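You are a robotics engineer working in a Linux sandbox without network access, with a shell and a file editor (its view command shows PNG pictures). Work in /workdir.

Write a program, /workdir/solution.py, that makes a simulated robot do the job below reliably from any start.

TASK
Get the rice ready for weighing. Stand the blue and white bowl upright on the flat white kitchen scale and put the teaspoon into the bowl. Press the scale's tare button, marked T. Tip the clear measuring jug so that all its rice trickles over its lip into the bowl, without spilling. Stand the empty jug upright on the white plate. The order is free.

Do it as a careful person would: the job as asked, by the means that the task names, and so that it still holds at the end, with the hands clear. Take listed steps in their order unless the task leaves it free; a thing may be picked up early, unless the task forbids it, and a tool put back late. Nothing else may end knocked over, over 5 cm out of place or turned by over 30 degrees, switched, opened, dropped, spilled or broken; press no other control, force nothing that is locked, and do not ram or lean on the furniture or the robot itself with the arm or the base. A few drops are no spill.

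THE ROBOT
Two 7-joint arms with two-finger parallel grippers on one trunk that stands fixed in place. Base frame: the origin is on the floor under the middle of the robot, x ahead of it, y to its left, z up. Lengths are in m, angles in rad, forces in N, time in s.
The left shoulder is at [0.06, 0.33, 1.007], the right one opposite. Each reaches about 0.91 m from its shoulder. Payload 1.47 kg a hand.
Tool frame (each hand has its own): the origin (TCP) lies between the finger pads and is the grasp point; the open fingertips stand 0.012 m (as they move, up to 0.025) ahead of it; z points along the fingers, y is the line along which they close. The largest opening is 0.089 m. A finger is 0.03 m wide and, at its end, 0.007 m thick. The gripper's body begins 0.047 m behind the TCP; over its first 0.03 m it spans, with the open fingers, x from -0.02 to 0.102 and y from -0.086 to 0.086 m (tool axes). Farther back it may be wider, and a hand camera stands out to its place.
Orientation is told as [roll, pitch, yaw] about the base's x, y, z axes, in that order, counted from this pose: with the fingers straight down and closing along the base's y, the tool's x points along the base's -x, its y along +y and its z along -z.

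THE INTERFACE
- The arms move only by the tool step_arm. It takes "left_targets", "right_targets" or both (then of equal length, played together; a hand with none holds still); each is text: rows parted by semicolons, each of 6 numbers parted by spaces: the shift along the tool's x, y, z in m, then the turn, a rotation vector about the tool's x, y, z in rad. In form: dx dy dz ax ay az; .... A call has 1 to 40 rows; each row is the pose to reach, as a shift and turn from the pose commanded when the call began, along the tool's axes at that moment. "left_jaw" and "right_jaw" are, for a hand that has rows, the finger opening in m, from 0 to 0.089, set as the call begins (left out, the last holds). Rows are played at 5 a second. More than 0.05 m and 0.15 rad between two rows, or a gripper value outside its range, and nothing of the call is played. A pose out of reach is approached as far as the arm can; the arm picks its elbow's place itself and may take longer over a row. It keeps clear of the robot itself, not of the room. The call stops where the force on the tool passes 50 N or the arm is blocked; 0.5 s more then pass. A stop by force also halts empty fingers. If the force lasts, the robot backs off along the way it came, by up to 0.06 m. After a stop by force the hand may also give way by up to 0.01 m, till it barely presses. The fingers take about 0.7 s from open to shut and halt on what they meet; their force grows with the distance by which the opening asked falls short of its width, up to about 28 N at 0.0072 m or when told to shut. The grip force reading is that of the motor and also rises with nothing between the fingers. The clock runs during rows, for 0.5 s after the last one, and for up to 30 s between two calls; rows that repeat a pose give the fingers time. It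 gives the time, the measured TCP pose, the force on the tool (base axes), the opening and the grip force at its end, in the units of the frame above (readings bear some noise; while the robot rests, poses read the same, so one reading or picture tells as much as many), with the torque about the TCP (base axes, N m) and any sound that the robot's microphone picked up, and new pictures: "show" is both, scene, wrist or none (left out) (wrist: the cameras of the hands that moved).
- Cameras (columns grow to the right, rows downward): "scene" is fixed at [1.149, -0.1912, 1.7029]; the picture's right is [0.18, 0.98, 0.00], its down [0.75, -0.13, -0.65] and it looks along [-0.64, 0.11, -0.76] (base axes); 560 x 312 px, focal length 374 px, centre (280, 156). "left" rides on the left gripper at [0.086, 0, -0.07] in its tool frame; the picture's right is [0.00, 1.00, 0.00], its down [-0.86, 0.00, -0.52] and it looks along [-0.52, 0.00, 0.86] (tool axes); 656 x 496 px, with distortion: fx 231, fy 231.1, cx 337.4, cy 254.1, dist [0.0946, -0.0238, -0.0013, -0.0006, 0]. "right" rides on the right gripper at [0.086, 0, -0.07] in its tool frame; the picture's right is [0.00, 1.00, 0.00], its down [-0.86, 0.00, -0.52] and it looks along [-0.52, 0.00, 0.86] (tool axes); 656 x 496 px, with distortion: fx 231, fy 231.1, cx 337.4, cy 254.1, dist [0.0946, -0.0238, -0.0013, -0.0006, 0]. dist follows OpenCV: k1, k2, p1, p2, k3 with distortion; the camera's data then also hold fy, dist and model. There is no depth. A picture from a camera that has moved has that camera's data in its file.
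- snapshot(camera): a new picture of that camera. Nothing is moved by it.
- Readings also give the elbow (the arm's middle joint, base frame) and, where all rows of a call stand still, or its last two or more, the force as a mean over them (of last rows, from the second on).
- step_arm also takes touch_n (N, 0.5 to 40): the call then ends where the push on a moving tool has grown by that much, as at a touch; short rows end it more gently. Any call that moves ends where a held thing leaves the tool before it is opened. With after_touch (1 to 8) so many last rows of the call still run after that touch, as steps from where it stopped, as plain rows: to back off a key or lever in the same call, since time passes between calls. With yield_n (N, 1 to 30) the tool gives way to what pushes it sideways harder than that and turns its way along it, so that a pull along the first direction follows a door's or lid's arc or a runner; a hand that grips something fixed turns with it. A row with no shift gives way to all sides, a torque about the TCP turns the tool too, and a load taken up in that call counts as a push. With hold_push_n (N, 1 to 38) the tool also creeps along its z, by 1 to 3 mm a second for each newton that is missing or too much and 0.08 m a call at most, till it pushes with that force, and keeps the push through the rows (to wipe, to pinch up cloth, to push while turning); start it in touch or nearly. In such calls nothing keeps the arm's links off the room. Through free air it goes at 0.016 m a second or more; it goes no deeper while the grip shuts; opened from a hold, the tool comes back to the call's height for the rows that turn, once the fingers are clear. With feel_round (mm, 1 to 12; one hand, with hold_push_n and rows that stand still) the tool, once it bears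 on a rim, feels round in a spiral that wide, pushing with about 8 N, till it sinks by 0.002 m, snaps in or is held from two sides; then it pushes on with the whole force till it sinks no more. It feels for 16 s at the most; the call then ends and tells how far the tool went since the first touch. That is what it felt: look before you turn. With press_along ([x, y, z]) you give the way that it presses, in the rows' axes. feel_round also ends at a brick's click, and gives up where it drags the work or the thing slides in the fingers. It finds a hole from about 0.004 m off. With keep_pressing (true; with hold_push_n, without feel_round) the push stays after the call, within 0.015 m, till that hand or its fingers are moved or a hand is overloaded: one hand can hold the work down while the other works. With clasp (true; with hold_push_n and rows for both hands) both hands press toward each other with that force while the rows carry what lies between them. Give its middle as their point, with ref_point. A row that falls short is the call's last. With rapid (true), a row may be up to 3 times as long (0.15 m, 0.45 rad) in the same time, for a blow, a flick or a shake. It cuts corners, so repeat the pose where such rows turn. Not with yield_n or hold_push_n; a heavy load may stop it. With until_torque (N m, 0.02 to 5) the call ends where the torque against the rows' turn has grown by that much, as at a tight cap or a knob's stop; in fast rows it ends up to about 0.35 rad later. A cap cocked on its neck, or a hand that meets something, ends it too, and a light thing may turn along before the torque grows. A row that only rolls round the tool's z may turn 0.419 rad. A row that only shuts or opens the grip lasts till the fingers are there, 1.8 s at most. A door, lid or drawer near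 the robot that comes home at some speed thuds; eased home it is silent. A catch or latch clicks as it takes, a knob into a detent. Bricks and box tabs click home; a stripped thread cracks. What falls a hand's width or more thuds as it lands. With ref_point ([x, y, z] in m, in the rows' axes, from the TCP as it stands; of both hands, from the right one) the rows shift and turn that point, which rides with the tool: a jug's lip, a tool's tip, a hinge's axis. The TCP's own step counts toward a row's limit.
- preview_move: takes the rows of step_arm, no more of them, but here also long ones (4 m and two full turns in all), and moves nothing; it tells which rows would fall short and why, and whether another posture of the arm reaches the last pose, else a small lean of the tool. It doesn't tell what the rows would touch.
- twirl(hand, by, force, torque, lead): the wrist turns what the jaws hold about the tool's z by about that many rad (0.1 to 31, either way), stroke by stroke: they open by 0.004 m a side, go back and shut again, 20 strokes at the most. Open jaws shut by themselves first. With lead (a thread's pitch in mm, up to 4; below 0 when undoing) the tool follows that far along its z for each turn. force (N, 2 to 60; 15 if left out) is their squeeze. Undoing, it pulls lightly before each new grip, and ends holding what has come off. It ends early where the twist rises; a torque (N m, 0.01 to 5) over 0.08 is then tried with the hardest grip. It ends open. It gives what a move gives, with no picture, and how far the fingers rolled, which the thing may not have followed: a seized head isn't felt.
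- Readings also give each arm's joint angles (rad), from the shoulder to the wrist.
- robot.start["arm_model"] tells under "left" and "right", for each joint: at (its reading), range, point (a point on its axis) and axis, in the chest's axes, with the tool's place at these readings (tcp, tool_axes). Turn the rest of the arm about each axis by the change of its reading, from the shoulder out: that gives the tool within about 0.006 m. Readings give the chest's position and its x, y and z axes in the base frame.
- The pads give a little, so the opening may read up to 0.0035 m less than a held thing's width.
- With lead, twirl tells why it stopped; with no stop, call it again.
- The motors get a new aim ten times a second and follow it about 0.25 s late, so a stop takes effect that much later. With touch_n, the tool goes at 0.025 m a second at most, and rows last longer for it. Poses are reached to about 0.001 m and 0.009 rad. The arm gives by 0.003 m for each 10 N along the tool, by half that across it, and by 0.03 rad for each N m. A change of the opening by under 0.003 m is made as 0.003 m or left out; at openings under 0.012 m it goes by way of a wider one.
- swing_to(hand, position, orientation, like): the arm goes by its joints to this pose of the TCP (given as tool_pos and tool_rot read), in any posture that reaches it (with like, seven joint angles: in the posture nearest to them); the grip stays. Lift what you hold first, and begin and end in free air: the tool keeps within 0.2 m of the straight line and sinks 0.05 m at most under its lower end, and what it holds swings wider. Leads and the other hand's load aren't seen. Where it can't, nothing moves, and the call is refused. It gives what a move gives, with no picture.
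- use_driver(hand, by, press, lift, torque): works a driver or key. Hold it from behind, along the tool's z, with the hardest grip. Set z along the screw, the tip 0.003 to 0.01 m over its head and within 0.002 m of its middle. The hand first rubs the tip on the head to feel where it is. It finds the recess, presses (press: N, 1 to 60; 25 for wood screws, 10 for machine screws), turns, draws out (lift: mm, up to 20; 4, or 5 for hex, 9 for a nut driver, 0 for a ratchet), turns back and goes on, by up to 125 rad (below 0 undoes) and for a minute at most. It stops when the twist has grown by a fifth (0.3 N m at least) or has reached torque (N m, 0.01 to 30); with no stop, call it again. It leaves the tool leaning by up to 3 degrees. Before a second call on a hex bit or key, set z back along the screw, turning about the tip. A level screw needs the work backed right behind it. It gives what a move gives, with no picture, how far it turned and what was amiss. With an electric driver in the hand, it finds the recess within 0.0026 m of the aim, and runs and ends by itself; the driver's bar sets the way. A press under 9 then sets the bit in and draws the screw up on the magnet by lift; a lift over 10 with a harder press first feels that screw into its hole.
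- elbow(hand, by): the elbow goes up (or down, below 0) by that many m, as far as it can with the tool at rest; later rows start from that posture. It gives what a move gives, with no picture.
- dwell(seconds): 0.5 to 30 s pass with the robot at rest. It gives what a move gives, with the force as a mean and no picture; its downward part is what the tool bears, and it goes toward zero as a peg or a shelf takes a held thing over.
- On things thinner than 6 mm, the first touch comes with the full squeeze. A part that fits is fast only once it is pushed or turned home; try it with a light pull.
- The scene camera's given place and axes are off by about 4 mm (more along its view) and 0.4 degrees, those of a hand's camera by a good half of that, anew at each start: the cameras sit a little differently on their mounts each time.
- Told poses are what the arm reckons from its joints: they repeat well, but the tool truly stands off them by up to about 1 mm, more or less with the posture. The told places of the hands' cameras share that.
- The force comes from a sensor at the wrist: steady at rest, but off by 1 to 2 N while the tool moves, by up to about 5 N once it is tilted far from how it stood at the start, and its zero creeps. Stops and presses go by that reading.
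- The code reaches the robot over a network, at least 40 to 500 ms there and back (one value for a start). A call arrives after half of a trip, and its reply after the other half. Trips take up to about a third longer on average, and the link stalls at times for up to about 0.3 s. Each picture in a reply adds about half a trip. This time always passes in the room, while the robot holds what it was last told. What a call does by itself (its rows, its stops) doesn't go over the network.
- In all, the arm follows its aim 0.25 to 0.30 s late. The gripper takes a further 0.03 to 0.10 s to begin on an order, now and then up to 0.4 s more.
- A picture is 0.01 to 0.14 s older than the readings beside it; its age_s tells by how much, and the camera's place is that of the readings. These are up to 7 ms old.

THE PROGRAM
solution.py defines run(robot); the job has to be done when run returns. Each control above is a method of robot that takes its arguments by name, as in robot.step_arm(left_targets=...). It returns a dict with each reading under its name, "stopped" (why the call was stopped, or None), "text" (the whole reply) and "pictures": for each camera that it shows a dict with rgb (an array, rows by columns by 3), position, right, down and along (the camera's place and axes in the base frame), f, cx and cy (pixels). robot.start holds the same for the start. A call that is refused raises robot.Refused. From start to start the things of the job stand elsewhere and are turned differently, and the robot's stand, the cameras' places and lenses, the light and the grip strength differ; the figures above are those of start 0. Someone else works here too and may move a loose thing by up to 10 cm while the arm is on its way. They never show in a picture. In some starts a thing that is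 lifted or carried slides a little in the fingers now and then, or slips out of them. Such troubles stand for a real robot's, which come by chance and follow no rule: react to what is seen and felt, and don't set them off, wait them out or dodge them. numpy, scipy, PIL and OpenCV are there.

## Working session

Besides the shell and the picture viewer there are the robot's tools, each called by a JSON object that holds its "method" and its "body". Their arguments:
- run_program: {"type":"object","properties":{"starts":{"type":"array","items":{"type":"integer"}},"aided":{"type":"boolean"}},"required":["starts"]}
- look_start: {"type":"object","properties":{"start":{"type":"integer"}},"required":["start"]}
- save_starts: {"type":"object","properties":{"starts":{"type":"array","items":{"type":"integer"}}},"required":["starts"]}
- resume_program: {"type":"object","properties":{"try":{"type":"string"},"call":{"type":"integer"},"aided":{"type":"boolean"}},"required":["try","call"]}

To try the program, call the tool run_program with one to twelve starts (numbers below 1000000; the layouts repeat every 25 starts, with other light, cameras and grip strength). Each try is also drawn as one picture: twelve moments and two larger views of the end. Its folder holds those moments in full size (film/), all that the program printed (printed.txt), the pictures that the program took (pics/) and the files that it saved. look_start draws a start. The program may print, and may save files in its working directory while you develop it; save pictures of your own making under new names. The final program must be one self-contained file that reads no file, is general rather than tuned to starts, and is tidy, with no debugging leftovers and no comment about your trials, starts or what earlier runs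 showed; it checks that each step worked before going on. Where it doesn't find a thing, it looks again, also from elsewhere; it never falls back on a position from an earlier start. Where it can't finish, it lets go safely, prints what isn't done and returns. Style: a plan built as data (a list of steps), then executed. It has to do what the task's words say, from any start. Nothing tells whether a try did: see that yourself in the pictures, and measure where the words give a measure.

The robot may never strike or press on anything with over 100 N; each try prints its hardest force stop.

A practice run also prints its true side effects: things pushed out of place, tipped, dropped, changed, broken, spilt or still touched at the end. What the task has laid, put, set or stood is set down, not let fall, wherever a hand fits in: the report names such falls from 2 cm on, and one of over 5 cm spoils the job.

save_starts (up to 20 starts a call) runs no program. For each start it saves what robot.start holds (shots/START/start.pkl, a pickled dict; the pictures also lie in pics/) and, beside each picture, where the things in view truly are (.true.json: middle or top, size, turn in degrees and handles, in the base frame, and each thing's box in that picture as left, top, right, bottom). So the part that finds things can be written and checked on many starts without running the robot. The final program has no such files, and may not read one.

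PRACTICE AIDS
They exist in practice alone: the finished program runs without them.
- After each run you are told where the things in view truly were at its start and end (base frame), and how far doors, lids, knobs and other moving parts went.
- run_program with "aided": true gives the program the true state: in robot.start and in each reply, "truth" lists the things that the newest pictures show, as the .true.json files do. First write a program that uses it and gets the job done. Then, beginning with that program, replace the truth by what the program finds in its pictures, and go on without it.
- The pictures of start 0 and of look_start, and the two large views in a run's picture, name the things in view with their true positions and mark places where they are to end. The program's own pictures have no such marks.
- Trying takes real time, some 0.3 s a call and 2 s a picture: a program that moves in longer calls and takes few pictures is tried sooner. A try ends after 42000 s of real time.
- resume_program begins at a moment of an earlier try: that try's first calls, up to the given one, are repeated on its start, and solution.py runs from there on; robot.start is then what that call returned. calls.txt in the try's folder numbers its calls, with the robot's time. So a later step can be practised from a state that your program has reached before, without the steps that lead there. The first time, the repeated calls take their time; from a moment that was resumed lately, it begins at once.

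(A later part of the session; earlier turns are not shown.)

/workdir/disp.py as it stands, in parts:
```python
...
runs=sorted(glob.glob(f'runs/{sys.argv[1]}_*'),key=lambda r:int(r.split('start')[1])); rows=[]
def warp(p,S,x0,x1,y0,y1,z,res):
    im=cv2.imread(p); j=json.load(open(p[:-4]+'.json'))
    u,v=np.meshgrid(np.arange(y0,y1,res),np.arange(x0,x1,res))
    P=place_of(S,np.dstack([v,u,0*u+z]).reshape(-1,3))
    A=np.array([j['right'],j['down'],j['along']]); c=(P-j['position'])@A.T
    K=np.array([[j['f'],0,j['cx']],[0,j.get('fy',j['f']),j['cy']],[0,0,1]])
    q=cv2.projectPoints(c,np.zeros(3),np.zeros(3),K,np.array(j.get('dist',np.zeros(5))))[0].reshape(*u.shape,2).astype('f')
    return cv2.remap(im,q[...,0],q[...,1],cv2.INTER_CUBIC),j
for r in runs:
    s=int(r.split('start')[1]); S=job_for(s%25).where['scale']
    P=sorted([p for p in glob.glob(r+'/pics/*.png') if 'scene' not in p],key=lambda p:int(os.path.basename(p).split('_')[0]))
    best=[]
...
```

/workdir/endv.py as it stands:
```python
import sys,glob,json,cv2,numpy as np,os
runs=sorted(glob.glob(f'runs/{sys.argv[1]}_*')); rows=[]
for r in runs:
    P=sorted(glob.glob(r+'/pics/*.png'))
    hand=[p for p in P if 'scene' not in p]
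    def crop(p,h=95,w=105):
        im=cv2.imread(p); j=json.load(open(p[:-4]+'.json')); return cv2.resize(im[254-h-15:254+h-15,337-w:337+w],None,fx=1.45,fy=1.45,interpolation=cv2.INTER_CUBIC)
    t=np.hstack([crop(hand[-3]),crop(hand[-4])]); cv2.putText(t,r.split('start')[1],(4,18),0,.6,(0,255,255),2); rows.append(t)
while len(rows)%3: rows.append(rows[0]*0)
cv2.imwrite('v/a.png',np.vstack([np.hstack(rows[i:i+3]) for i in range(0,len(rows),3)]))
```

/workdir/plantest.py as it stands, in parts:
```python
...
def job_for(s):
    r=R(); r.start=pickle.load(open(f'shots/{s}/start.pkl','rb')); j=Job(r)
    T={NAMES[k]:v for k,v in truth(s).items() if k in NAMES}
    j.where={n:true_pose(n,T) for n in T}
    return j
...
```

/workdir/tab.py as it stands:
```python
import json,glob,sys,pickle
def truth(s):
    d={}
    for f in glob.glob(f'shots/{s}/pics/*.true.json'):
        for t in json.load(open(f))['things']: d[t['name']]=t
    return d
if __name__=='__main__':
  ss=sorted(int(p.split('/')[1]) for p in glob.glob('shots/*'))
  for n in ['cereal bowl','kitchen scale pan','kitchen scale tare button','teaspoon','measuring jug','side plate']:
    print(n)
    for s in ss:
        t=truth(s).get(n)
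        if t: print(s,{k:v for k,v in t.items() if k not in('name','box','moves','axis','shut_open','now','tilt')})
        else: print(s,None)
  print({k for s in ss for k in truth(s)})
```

View /workdir/v/disp028.png

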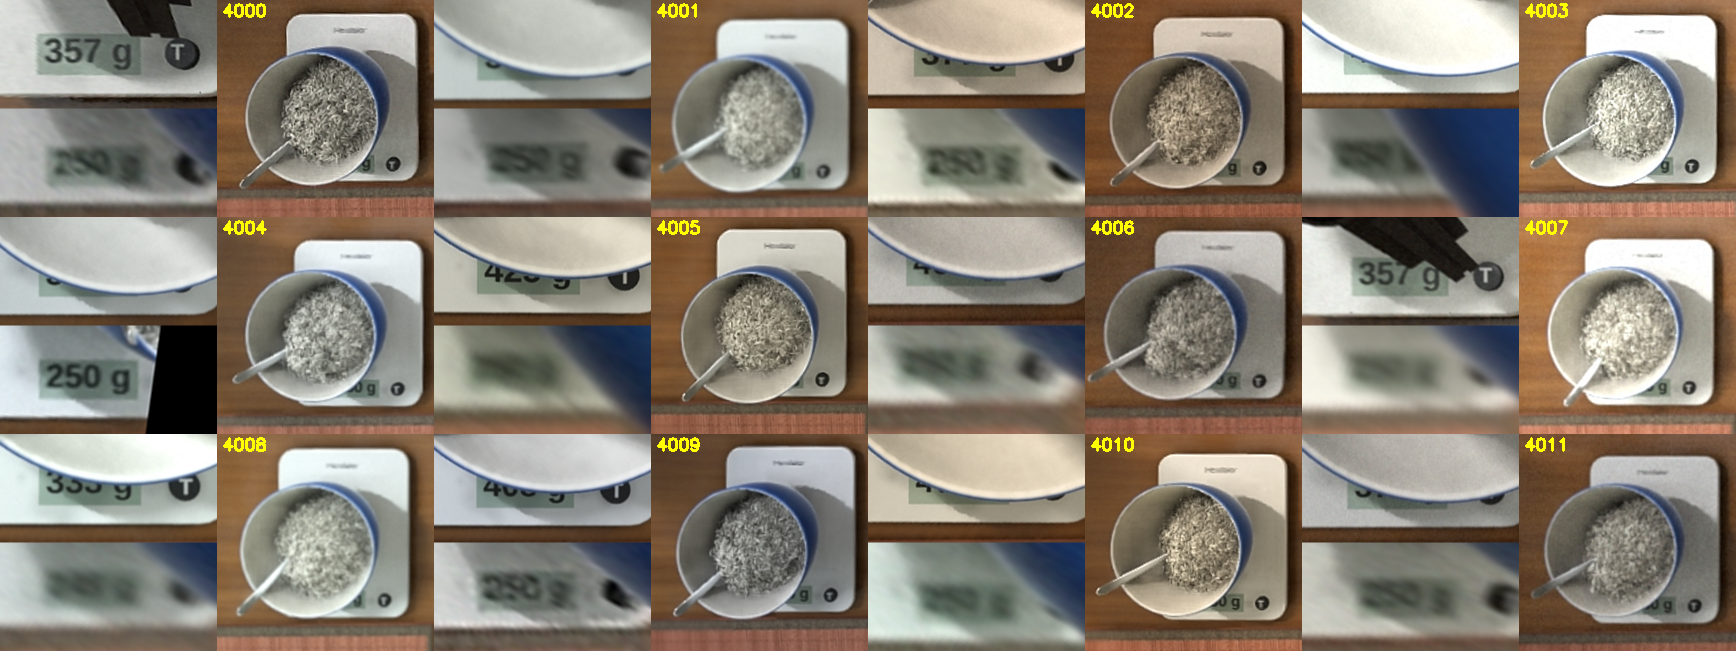

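View /workdir/v/end028.png

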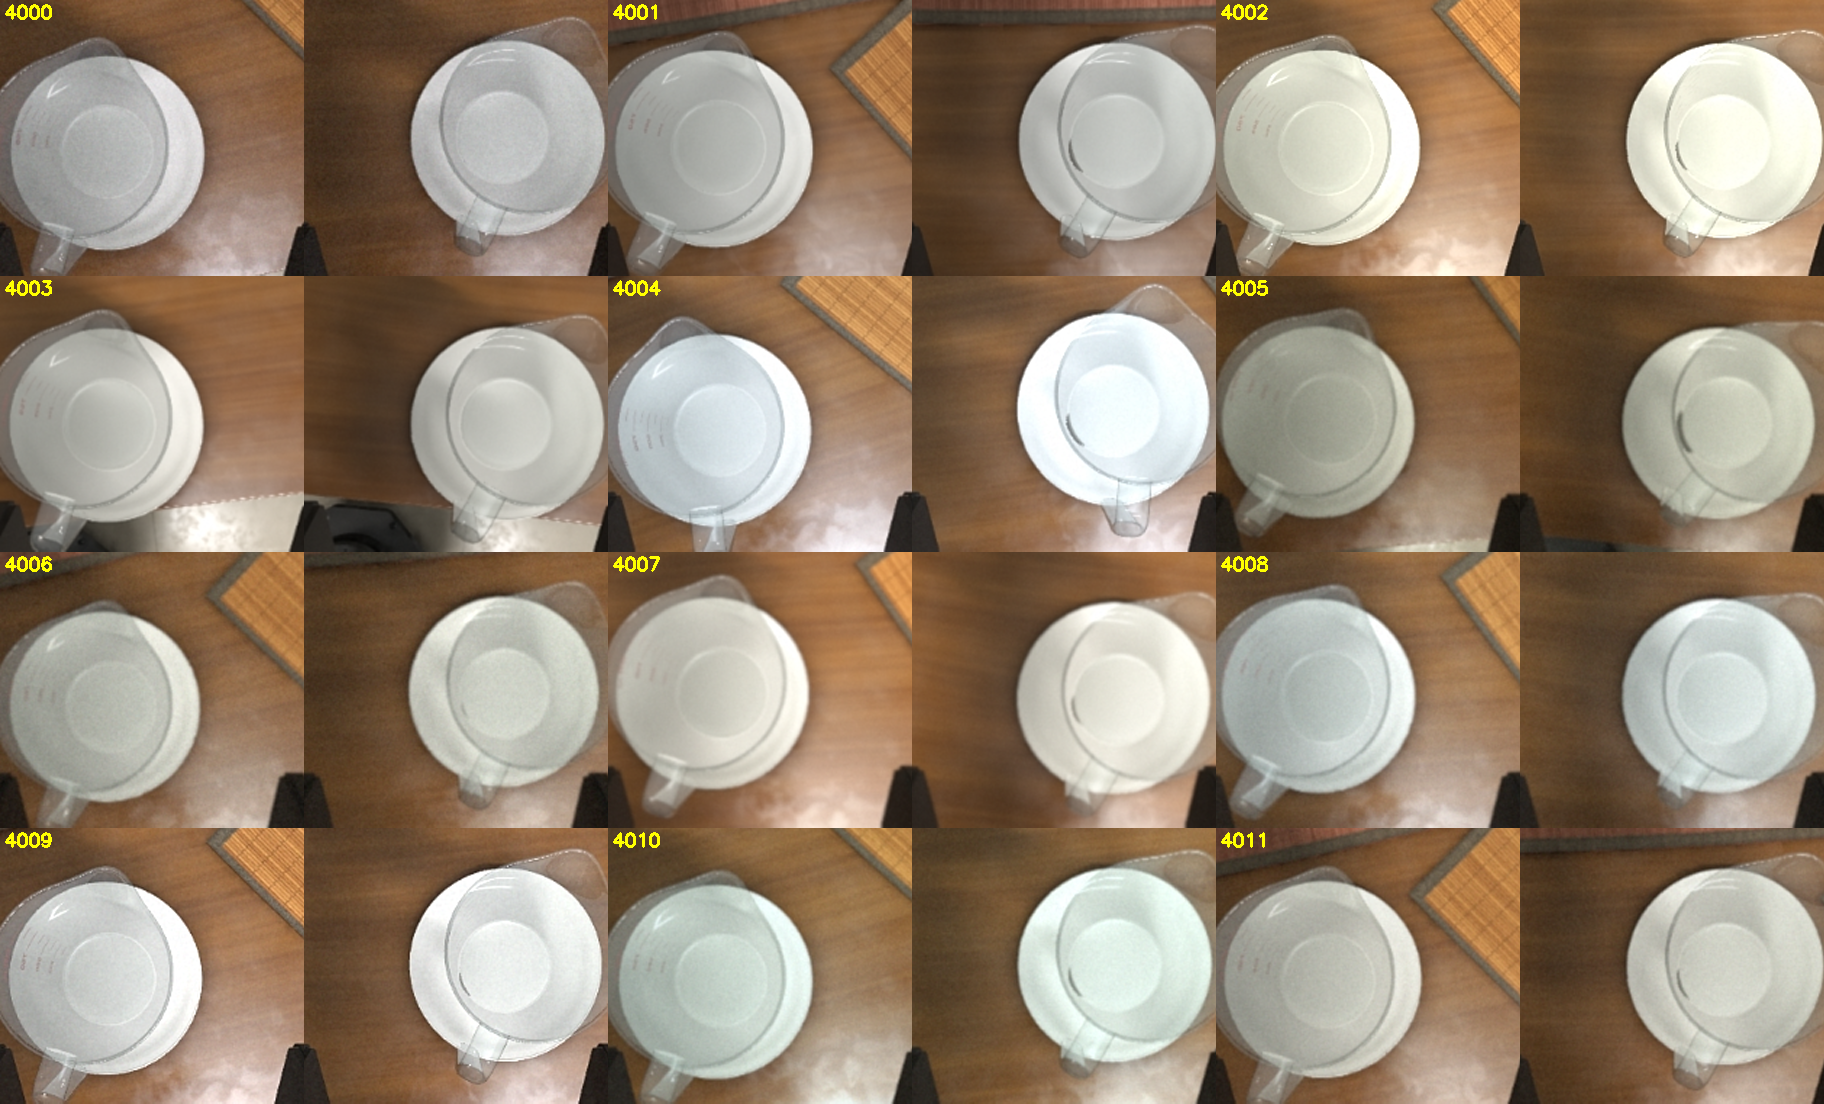

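View /workdir/runs/028_start4007/film.png

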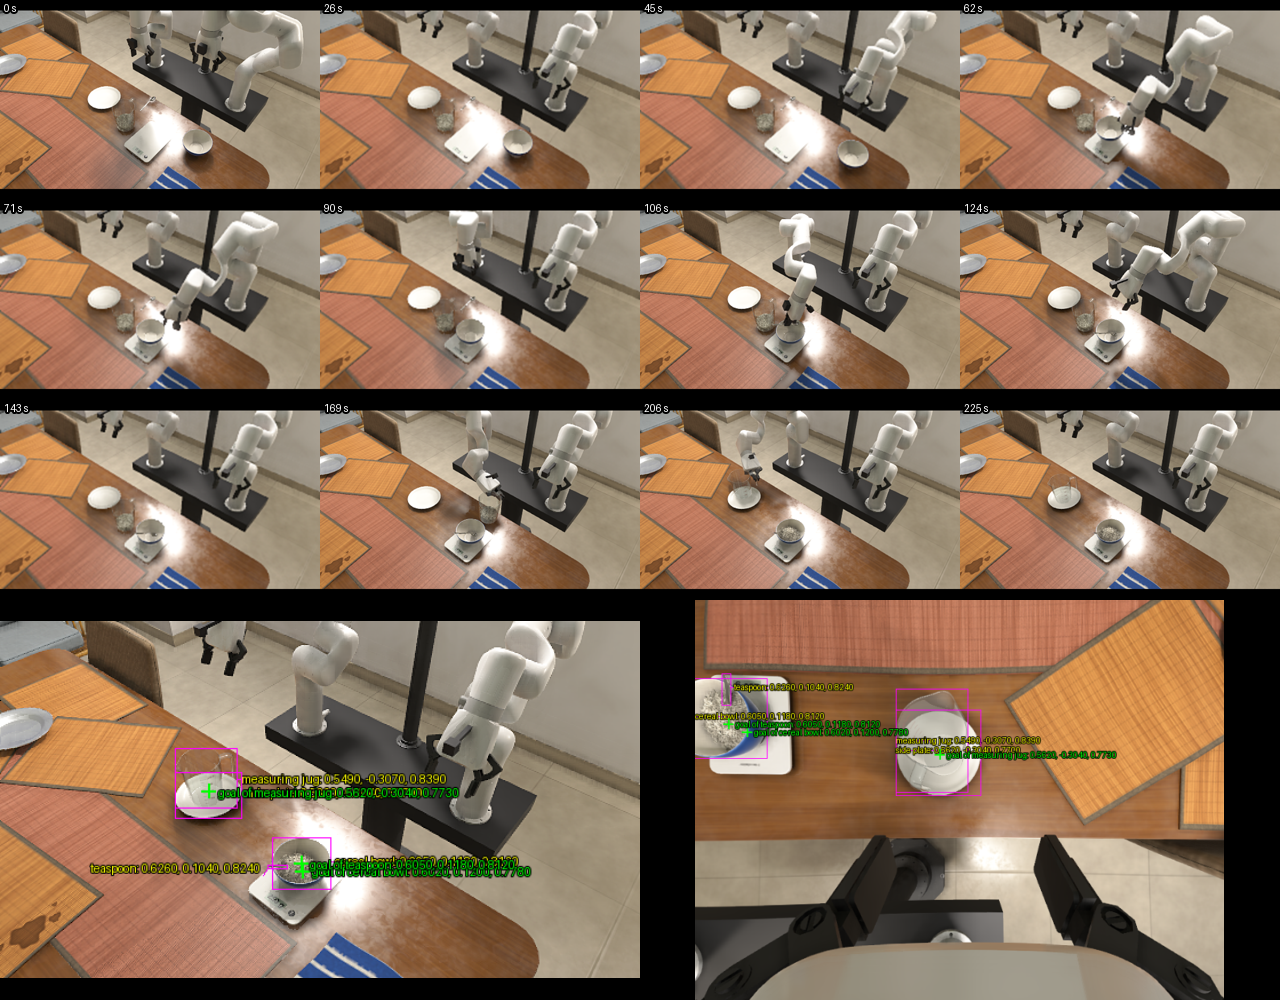

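{"method": "run_program", "body": {"starts": [4012,4013,4014,4015,4016,4017,4018,4019,4020,4021,4022,4023]}}

```text
start 4012: the program ran to its end; ended at 249 s after 154 calls; force stops 0; side effects: none; picture: runs/029_start4012/film.png
truly, at the start (base frame, m): cereal bowl middle [0.46, 0.42, 0.794], turned -123.0 degrees; kitchen scale pan top [0.602, 0.02, 0.778], turned 90.0 degrees; teaspoon middle [0.437, -0.126, 0.767], turned -82.0 degrees; kitchen scale tare button middle [0.706, 0.075, 0.779], slid to -0.0 (shut 0.0, open 0.002); measuring jug middle [0.64, -0.186, 0.832], turned -146.0 degrees; side plate middle [0.545, -0.436, 0.77], turned -73.0 degrees
truly, at the end (base frame, m): cereal bowl middle [0.603, 0.019, 0.812], turned -166.0 degrees; kitchen scale pan top [0.602, 0.02, 0.778], turned 90.0 degrees; teaspoon middle [0.613, -0.006, 0.825], turned 119.0 degrees; kitchen scale tare button middle [0.706, 0.075, 0.779], slid to -0.0 (shut 0.0, open 0.002); measuring jug middle [0.53, -0.43, 0.839], turned 150.0 degrees; side plate middle [0.545, -0.436, 0.77], turned -73.0 degrees
truly, parts that move: kitchen scale tare button slides from 0 (shut) to 2 (open) mm: -0 at the start, -0 to 2 on the way, -0 at the end

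start 4013: the program ran to its end; ended at 204 s after 133 calls; force stops 0; side effects: none; picture: runs/029_start4013/film.png
truly, at the start (base frame, m): cereal bowl middle [0.616, 0.318, 0.794], turned -99.0 degrees; kitchen scale pan top [0.652, 0.12, 0.778], turned 90.0 degrees; teaspoon middle [0.442, 0.002, 0.767], turned 113.0 degrees; kitchen scale tare button middle [0.756, 0.175, 0.779], slid to -0.0 (shut 0.0, open 0.002); measuring jug middle [0.609, -0.068, 0.832], turned 168.0 degrees; side plate middle [0.615, -0.332, 0.77], turned 20.0 degrees
truly, at the end (base frame, m): cereal bowl middle [0.655, 0.119, 0.812], turned -117.0 degrees; kitchen scale pan top [0.652, 0.12, 0.778], turned 90.0 degrees; teaspoon middle [0.672, 0.099, 0.825], turned 135.0 degrees; kitchen scale tare button middle [0.756, 0.175, 0.779], slid to -0.0 (shut 0.0, open 0.002); measuring jug middle [0.602, -0.326, 0.839], turned 151.0 degrees; side plate middle [0.615, -0.332, 0.77], turned 20.0 degrees
truly, parts that move: kitchen scale tare button slides from 0 (shut) to 2 (open) mm: -0 at the start, -0 to 1.7 on the way, -0 at the end

start 4014: the program ran to its end; ended at 261 s after 158 calls; force stops 0; side effects: none; picture: runs/029_start4014/film.png
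truly, at the start (base frame, m): cereal bowl middle [0.5, 0.434, 0.794], turned -44.0 degrees; kitchen scale pan top [0.652, 0.02, 0.778], turned 90.0 degrees; teaspoon middle [0.447, -0.216, 0.767], turned -78.0 degrees; kitchen scale tare button middle [0.756, 0.075, 0.779], slid to -0.0 (shut 0.0, open 0.002); measuring jug middle [0.694, -0.184, 0.832], turned 12.0 degrees; side plate middle [0.672, -0.405, 0.77], turned 4.0 degrees
truly, at the end (base frame, m): cereal bowl middle [0.656, 0.019, 0.812], turned -54.0 degrees; kitchen scale pan top [0.652, 0.02, 0.778], turned 90.0 degrees; teaspoon middle [0.677, 0.0, 0.825], turned 135.0 degrees; kitchen scale tare button middle [0.756, 0.075, 0.779], slid to -0.0 (shut 0.0, open 0.002); measuring jug middle [0.66, -0.404, 0.839], turned 150.0 degrees; side plate middle [0.672, -0.405, 0.77], turned 4.0 degrees
truly, parts that move: kitchen scale tare button slides from 0 (shut) to 2 (open) mm: -0 at the start, -0 to 2 on the way, -0 at the end

start 4015: the program ran to its end; ended at 235 s after 154 calls; force stops 0; side effects: none; picture: runs/029_start4015/film.png
truly, at the start (base frame, m): cereal bowl middle [0.608, 0.419, 0.794], turned 14.0 degrees; kitchen scale pan top [0.652, 0.07, 0.778], turned 90.0 degrees; teaspoon middle [0.471, -0.077, 0.767], turned 36.0 degrees; kitchen scale tare button middle [0.756, 0.125, 0.779], slid to -0.0 (shut 0.0, open 0.002); measuring jug middle [0.653, -0.13, 0.832], turned 150.0 degrees; side plate middle [0.536, -0.377, 0.77], turned -171.0 degrees
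truly, at the end (base frame, m): cereal bowl middle [0.653, 0.068, 0.812], turned -14.0 degrees; kitchen scale pan top [0.652, 0.07, 0.778], turned 90.0 degrees; teaspoon middle [0.667, 0.043, 0.825], turned 140.0 degrees; kitchen scale tare button middle [0.756, 0.125, 0.779], slid to -0.0 (shut 0.0, open 0.002); measuring jug middle [0.521, -0.374, 0.839], turned 148.0 degrees; side plate middle [0.536, -0.377, 0.77], turned -171.0 degrees
truly, parts that move: kitchen scale tare button slides from 0 (shut) to 2 (open) mm: -0 at the start, -0 to 2 on the way, -0 at the end
put the teaspoon into the bowl: stopped in row 5 (left hand): the held thing left the tool; the commanded pose is now the measured one

start 4016: the program ran to its end; ended at 204 s after 135 calls; force stops 0; side effects: none; picture: runs/029_start4016/film.png
truly, at the start (base frame, m): cereal bowl middle [0.628, 0.501, 0.794], turned -108.0 degrees; kitchen scale pan top [0.702, 0.12, 0.778], turned 90.0 degrees; teaspoon middle [0.523, 0.267, 0.767], turned -46.0 degrees; kitchen scale tare button middle [0.806, 0.175, 0.779], slid to -0.0 (shut 0.0, open 0.002); measuring jug middle [0.6, -0.045, 0.832], turned 179.0 degrees; side plate middle [0.649, -0.294, 0.77], turned -9.0 degrees
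truly, at the end (base frame, m): cereal bowl middle [0.704, 0.117, 0.812], turned -142.0 degrees; kitchen scale pan top [0.702, 0.12, 0.778], turned 90.0 degrees; teaspoon middle [0.723, 0.097, 0.825], turned 135.0 degrees; kitchen scale tare button middle [0.806, 0.175, 0.779], slid to -0.0 (shut 0.0, open 0.002); measuring jug middle [0.638, -0.285, 0.839], turned 150.0 degrees; side plate middle [0.649, -0.294, 0.77], turned -9.0 degrees
truly, parts that move: kitchen scale tare button slides from 0 (shut) to 2 (open) mm: -0 at the start, -0 to 2 on the way, -0 at the end

start 4017: the program ran to its end; ended at 272 s after 150 calls; force stops 0; side effects: none; picture: runs/029_start4017/film.png
truly, at the start (base frame, m): cereal bowl middle [0.463, 0.379, 0.794], turned -93.0 degrees; kitchen scale pan top [0.652, 0.07, 0.778], turned 90.0 degrees; teaspoon middle [0.464, 0.154, 0.767], turned 22.0 degrees; kitchen scale tare button middle [0.756, 0.125, 0.779], slid to -0.0 (shut 0.0, open 0.002); measuring jug middle [0.594, -0.176, 0.832], turned 174.0 degrees; side plate middle [0.625, -0.371, 0.77], turned -82.0 degrees; kitchen scale middle [0.67, 0.07, 0.769], turned 90.0 degrees
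truly, at the end (base frame, m): cereal bowl middle [0.655, 0.069, 0.812], turned -115.0 degrees; kitchen scale pan top [0.652, 0.07, 0.778], turned 90.0 degrees; teaspoon middle [0.674, 0.05, 0.825], turned 134.0 degrees; kitchen scale tare button middle [0.756, 0.125, 0.779], slid to -0.0 (shut 0.0, open 0.002); measuring jug middle [0.61, -0.366, 0.839], turned 151.0 degrees; side plate middle [0.625, -0.371, 0.77], turned -82.0 degrees
truly, parts that move: kitchen scale tare button slides from 0 (shut) to 2 (open) mm: -0 at the start, -0 to 2 on the way, -0 at the end
stand the bowl on the scale: the bowl is not in the fingers

start 4018: the program ran to its end; ended at 257 s after 152 calls; force stops 0; side effects: none; picture: runs/029_start4018/film.png
truly, at the start (base frame, m): cereal bowl middle [0.426, 0.366, 0.794], turned -173.0 degrees; kitchen scale pan top [0.602, 0.12, 0.778], turned 90.0 degrees; teaspoon middle [0.423, 0.132, 0.767], turned 177.0 degrees; kitchen scale tare button middle [0.706, 0.175, 0.779], slid to -0.0 (shut 0.0, open 0.002); measuring jug middle [0.52, -0.071, 0.832], turned 12.0 degrees; side plate middle [0.54, -0.304, 0.77], turned 16.0 degrees
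truly, at the end (base frame, m): cereal bowl middle [0.604, 0.116, 0.812], turned 160.0 degrees; kitchen scale pan top [0.602, 0.12, 0.778], turned 90.0 degrees; teaspoon middle [0.629, 0.117, 0.824], turned -179.0 degrees; kitchen scale tare button middle [0.706, 0.175, 0.779], slid to -0.0 (shut 0.0, open 0.002); measuring jug middle [0.527, -0.303, 0.839], turned 156.0 degrees; side plate middle [0.54, -0.304, 0.77], turned 16.0 degrees
truly, parts that move: kitchen scale tare button slides from 0 (shut) to 2 (open) mm: -0 at the start, -0 to 1.8 on the way, -0 at the end

start 4019: the program ran to its end; ended at 244 s after 159 calls; force stops 0; side effects: none; picture: runs/029_start4019/film.png
truly, at the start (base frame, m): cereal bowl middle [0.585, 0.478, 0.794], turned 81.0 degrees; kitchen scale pan top [0.702, 0.12, 0.778], turned 90.0 degrees; teaspoon middle [0.522, 0.09, 0.767], turned 71.0 degrees; kitchen scale tare button middle [0.806, 0.175, 0.779], slid to -0.0 (shut 0.0, open 0.002); measuring jug middle [0.708, -0.072, 0.832], turned -164.0 degrees; side plate middle [0.685, -0.315, 0.77], turned -66.0 degrees
truly, at the end (base frame, m): cereal bowl middle [0.705, 0.118, 0.812], turned 46.0 degrees; kitchen scale pan top [0.702, 0.12, 0.778], turned 90.0 degrees; teaspoon middle [0.721, 0.099, 0.824], turned 138.0 degrees; kitchen scale tare button middle [0.806, 0.175, 0.779], slid to -0.0 (shut 0.0, open 0.002); measuring jug middle [0.675, -0.319, 0.839], turned 152.0 degrees; side plate middle [0.685, -0.315, 0.77], turned -66.0 degrees
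truly, parts that move: kitchen scale tare button slides from 0 (shut) to 2 (open) mm: -0 at the start, -0 to 1.3 on the way, -0 at the end
put the teaspoon into the bowl: stopped in row 7 (left hand): the held thing left the tool; the commanded pose is now the measured one

start 4020: the program ran to its end; ended at 270 s after 151 calls; force stops 0; side effects: none; picture: runs/029_start4020/film.png
truly, at the start (base frame, m): cereal bowl middle [0.552, 0.535, 0.794], turned 109.0 degrees; kitchen scale pan top [0.652, 0.12, 0.778], turned 90.0 degrees; teaspoon middle [0.512, 0.283, 0.767], turned 154.0 degrees; kitchen scale tare button middle [0.756, 0.175, 0.779], slid to -0.0 (shut 0.0, open 0.002); measuring jug middle [0.489, -0.111, 0.832], turned -7.0 degrees; side plate middle [0.65, -0.3, 0.77], turned 180.0 degrees; kitchen scale middle [0.67, 0.12, 0.769], turned 90.0 degrees
truly, at the end (base frame, m): cereal bowl middle [0.653, 0.12, 0.812], turned 67.0 degrees; kitchen scale pan top [0.652, 0.12, 0.778], turned 90.0 degrees; teaspoon middle [0.665, 0.098, 0.824], turned 120.0 degrees; kitchen scale tare button middle [0.756, 0.175, 0.779], slid to -0.0 (shut 0.0, open 0.002); measuring jug middle [0.636, -0.3, 0.839], turned 154.0 degrees; side plate middle [0.65, -0.3, 0.77], turned 180.0 degrees
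truly, parts that move: kitchen scale tare button slides from 0 (shut) to 2 (open) mm: -0 at the start, -0 to 1.9 on the way, -0 at the end

start 4021: the program ran to its end; ended at 205 s after 137 calls; force stops 0; side effects: none; picture: runs/029_start4021/film.png
truly, at the start (base frame, m): cereal bowl middle [0.556, 0.329, 0.794], turned 122.0 degrees; kitchen scale pan top [0.652, 0.12, 0.778], turned 90.0 degrees; teaspoon middle [0.473, -0.033, 0.767], turned -93.0 degrees; kitchen scale tare button middle [0.756, 0.175, 0.779], slid to -0.0 (shut 0.0, open 0.002); measuring jug middle [0.635, -0.1, 0.832], turned 180.0 degrees; side plate middle [0.571, -0.313, 0.77], turned 123.0 degrees
truly, at the end (base frame, m): cereal bowl middle [0.655, 0.118, 0.812], turned 102.0 degrees; kitchen scale pan top [0.652, 0.12, 0.778], turned 90.0 degrees; teaspoon middle [0.668, 0.096, 0.824], turned 121.0 degrees; kitchen scale tare button middle [0.756, 0.175, 0.779], slid to -0.0 (shut 0.0, open 0.002); measuring jug middle [0.559, -0.309, 0.839], turned 146.0 degrees; side plate middle [0.571, -0.313, 0.77], turned 123.0 degrees
truly, parts that move: kitchen scale tare button slides from 0 (shut) to 2 (open) mm: -0 at the start, -0 to 1.1 on the way, -0 at the end

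start 4022: the program ran to its end; ended at 208 s after 135 calls; force stops 0; side effects: none; picture: runs/029_start4022/film.png
truly, at the start (base frame, m): cereal bowl middle [0.533, 0.327, 0.794], turned 19.0 degrees; kitchen scale pan top [0.652, 0.07, 0.778], turned 90.0 degrees; teaspoon middle [0.48, -0.155, 0.767], turned -114.0 degrees; kitchen scale tare button middle [0.756, 0.125, 0.779], slid to -0.0 (shut 0.0, open 0.002); measuring jug middle [0.635, -0.15, 0.832], turned 180.0 degrees; side plate middle [0.657, -0.367, 0.77], turned 111.0 degrees
truly, at the end (base frame, m): cereal bowl middle [0.654, 0.068, 0.812], turned -4.0 degrees; kitchen scale pan top [0.652, 0.07, 0.778], turned 90.0 degrees; teaspoon middle [0.665, 0.045, 0.824], turned 119.0 degrees; kitchen scale tare button middle [0.756, 0.125, 0.779], slid to -0.0 (shut 0.0, open 0.002); measuring jug middle [0.646, -0.36, 0.839], turned 150.0 degrees; side plate middle [0.657, -0.367, 0.77], turned 111.0 degrees
truly, parts that move: kitchen scale tare button slides from 0 (shut) to 2 (open) mm: -0 at the start, -0 to 2 on the way, -0 at the end

start 4023: the program ran to its end; ended at 255 s after 154 calls; force stops 0; side effects: none; picture: runs/029_start4023/film.png
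truly, at the start (base frame, m): cereal bowl middle [0.537, 0.333, 0.794], turned 172.0 degrees; kitchen scale pan top [0.602, 0.07, 0.778], turned 90.0 degrees; teaspoon middle [0.439, 0.016, 0.767], turned -94.0 degrees; kitchen scale tare button middle [0.706, 0.125, 0.779], slid to -0.0 (shut 0.0, open 0.002); measuring jug middle [0.495, -0.135, 0.832], turned -176.0 degrees; side plate middle [0.608, -0.374, 0.77], turned 14.0 degrees
truly, at the end (base frame, m): cereal bowl middle [0.604, 0.07, 0.812], turned 145.0 degrees; kitchen scale pan top [0.602, 0.07, 0.778], turned 90.0 degrees; teaspoon middle [0.616, 0.045, 0.825], turned 121.0 degrees; kitchen scale tare button middle [0.706, 0.125, 0.779], slid to -0.0 (shut 0.0, open 0.002); measuring jug middle [0.599, -0.377, 0.839], turned 155.0 degrees; side plate middle [0.608, -0.374, 0.77], turned 14.0 degrees
truly, parts that move: kitchen scale tare button slides from 0 (shut) to 2 (open) mm: -0 at the start, -0 to 2 on the way, -0 at the end
stand the bowl on the scale: the bowl is slipping from the fingers
```

```bash
cd /workdir; python3 disp.py 029; cp v/a.png v/disp029.png; python3 endv.py 029; cp v/a.png v/end029.png; ls runs/029_start4021 runs/029_start4021/film; grep -c click runs/02[89]*/calls.txt; tail -5 runs/029_start4021/calls.txt | cut -c1-200
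```

```text
runs/029_start4021:
calls.txt
film
film.png
pics
printed.txt
solution.py

runs/029_start4021/film:
00_0s.png
01_26s.png
02_41s.png
03_52s.png
04_74s.png
05_93s.png
06_103s.png
07_117s.png
08_142s.png
09_164s.png
10_186s.png
11_205s.png
runs/028_start4000/calls.txt:0
runs/028_start4001/calls.txt:0
runs/028_start4002/calls.txt:0
runs/028_start4003/calls.txt:0
runs/028_start4004/calls.txt:0
runs/028_start4005/calls.txt:0
runs/028_start4006/calls.txt:0
runs/028_start4007/calls.txt:0
runs/028_start4008/calls.txt:0
runs/028_start4009/calls.txt:0
runs/028_start4010/calls.txt:0
runs/028_start4011/calls.txt:0
runs/029_start4012/calls.txt:0
runs/029_start4013/calls.txt:0
runs/029_start4014/calls.txt:0
runs/029_start4015/calls.txt:0
runs/029_start4016/calls.txt:0
runs/029_start4017/calls.txt:0
runs/029_start4018/calls.txt:0
runs/029_start4019/calls.txt:0
runs/029_start4020/calls.txt:0
runs/029_start4021/calls.txt:0
runs/029_start4022/calls.txt:0
runs/029_start4023/calls.txt:0
133 202.8 s swing_to
134 202.9 s snapshot
135 204.3 s swing_to
136 204.4 s snapshot
137 204.6 s snapshot
```

View /workdir/v/disp029.png

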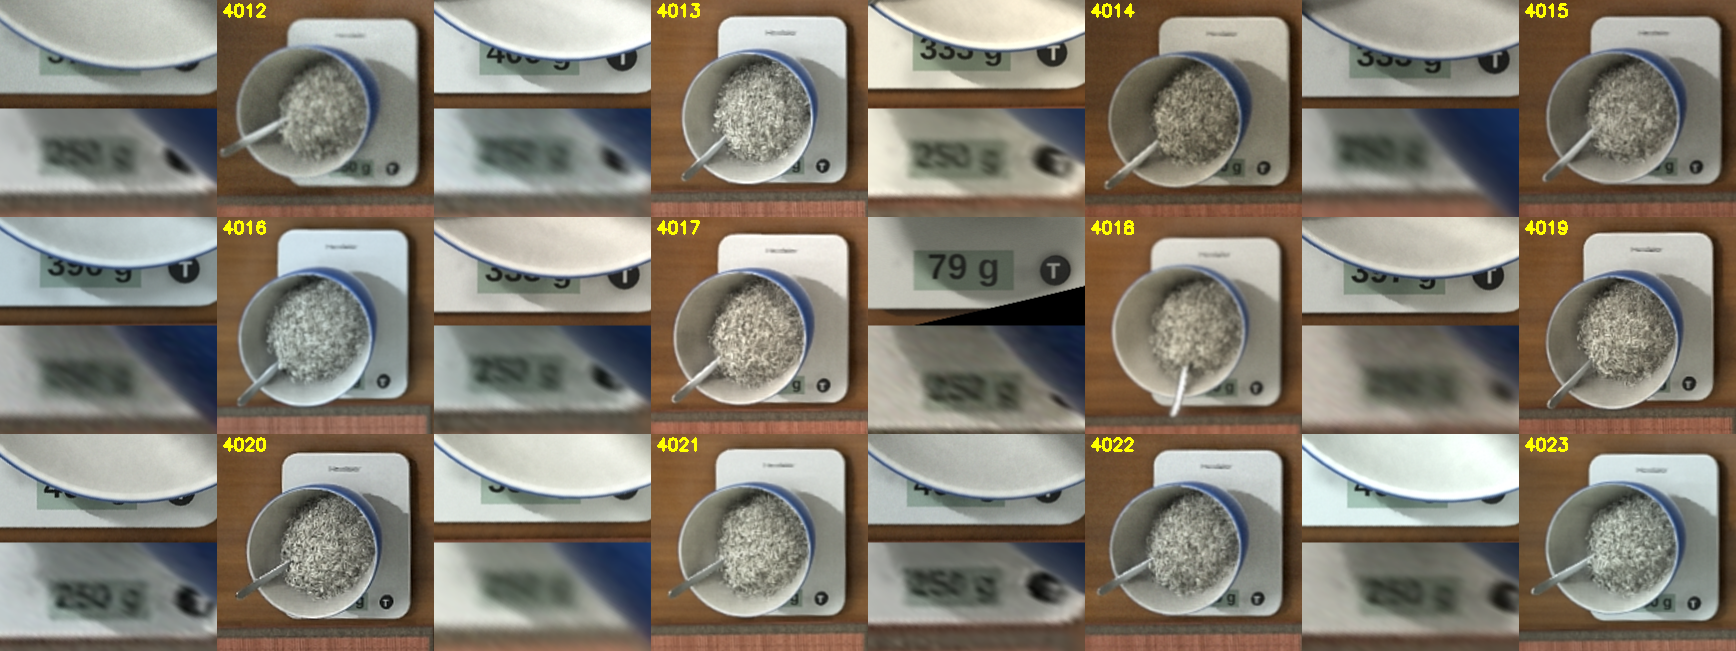

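View /workdir/v/end029.png

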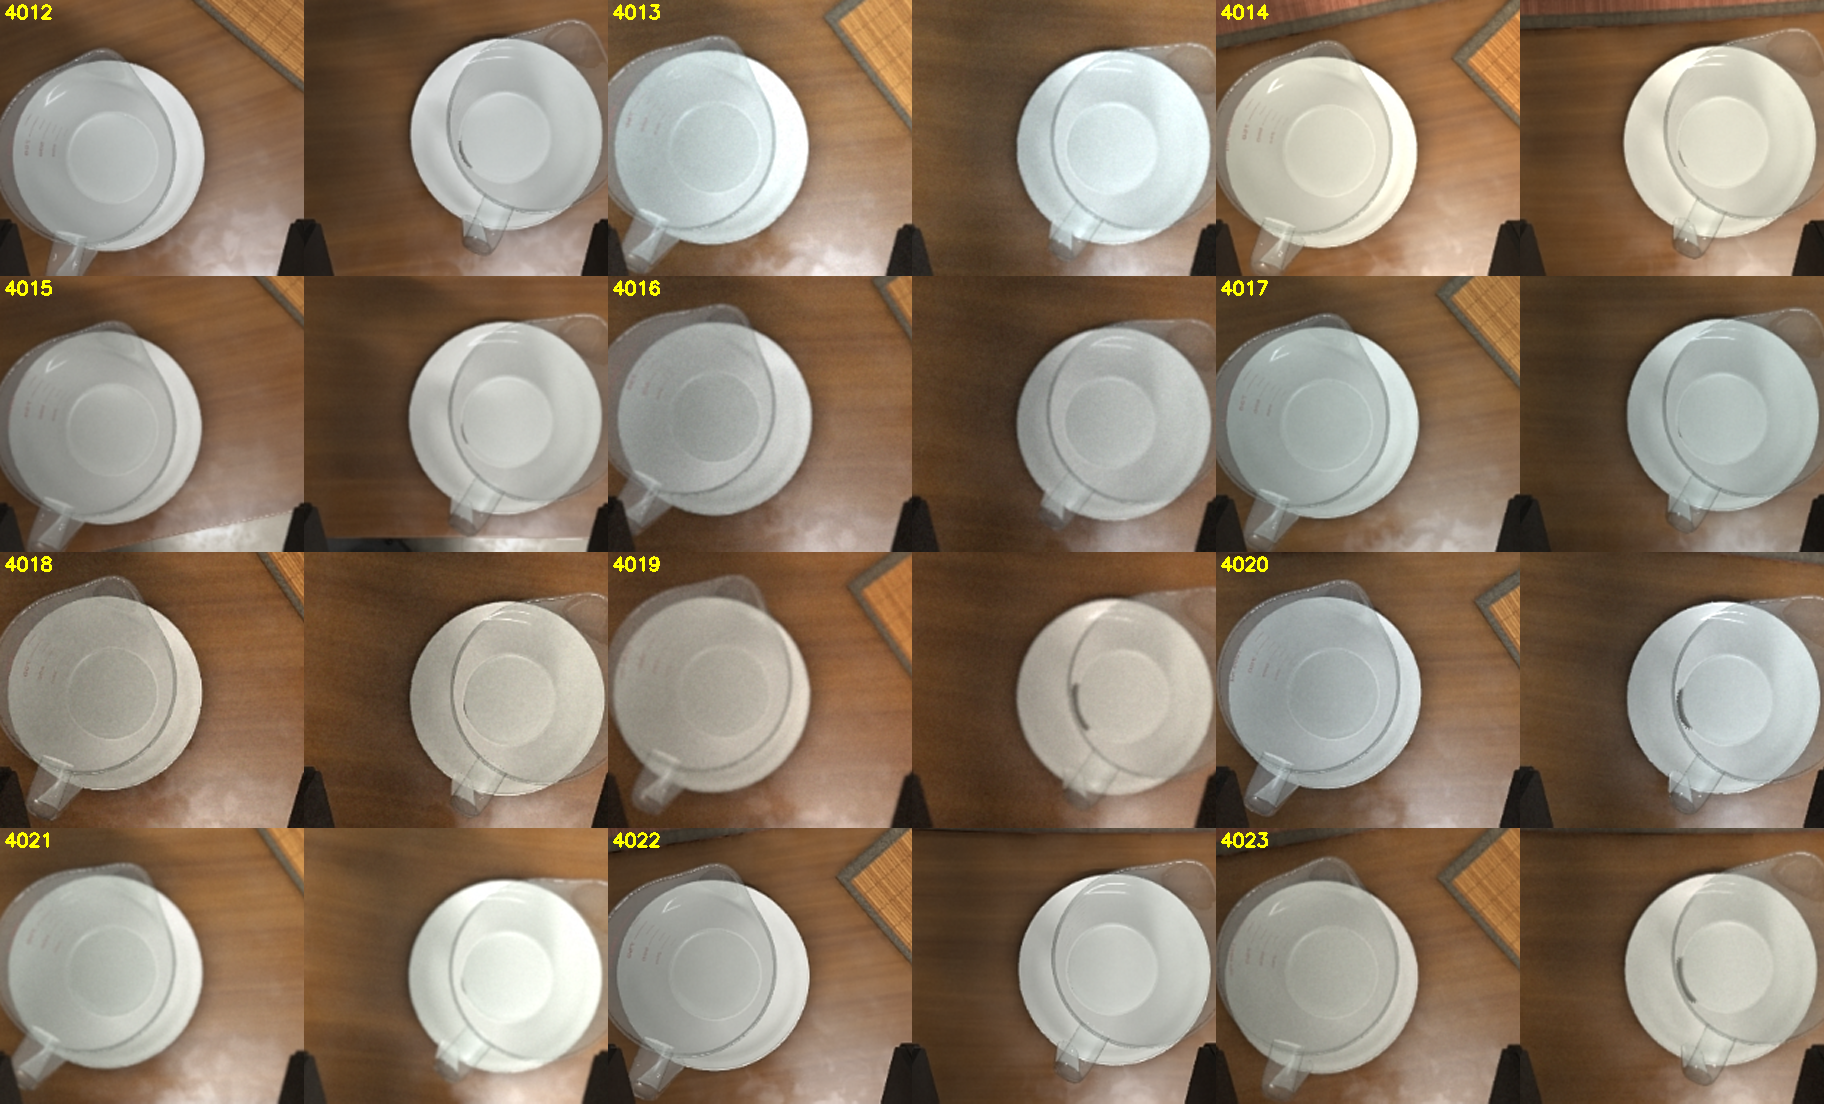

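```bash
cd /workdir; cat > disp2.py <<'E'
import sys,glob,json,cv2,numpy as np,os
from plantest import job_for
from dev import *
src=open('disp.py').read(); exec(src[src.index('def warp'):src.index('for r in runs')])
rows=[]
for r in sys.argv[1:]:
    s=int(r.split('start')[1]); S=job_for(s%25).where['scale']
    P=sorted([p for p in glob.glob(r+'/pics/*.png') if 'scene' not in p],key=lambda p:int(os.path.basename(p).split('_')[0]))
    ts=[]
    for p in P[-22:]:
        a=warp(p,S,.06,.115,-.05,.075,.018,.0008)[0].copy(); cv2.putText(a,os.path.basename(p)[:5],(2,10),0,.35,(0,0,255),1); ts.append(a)
    rows+= [np.hstack(ts[:11]),np.hstack(ts[11:])]; rows.append(rows[-1][:8]*0+255)
cv2.imwrite('v/a.png',np.vstack(rows))
E
python3 disp2.py runs/028_start4007 runs/029_start4019 runs/029_start4021 runs/029_start4016 runs/028_start4005
```

```text
(no output)
```

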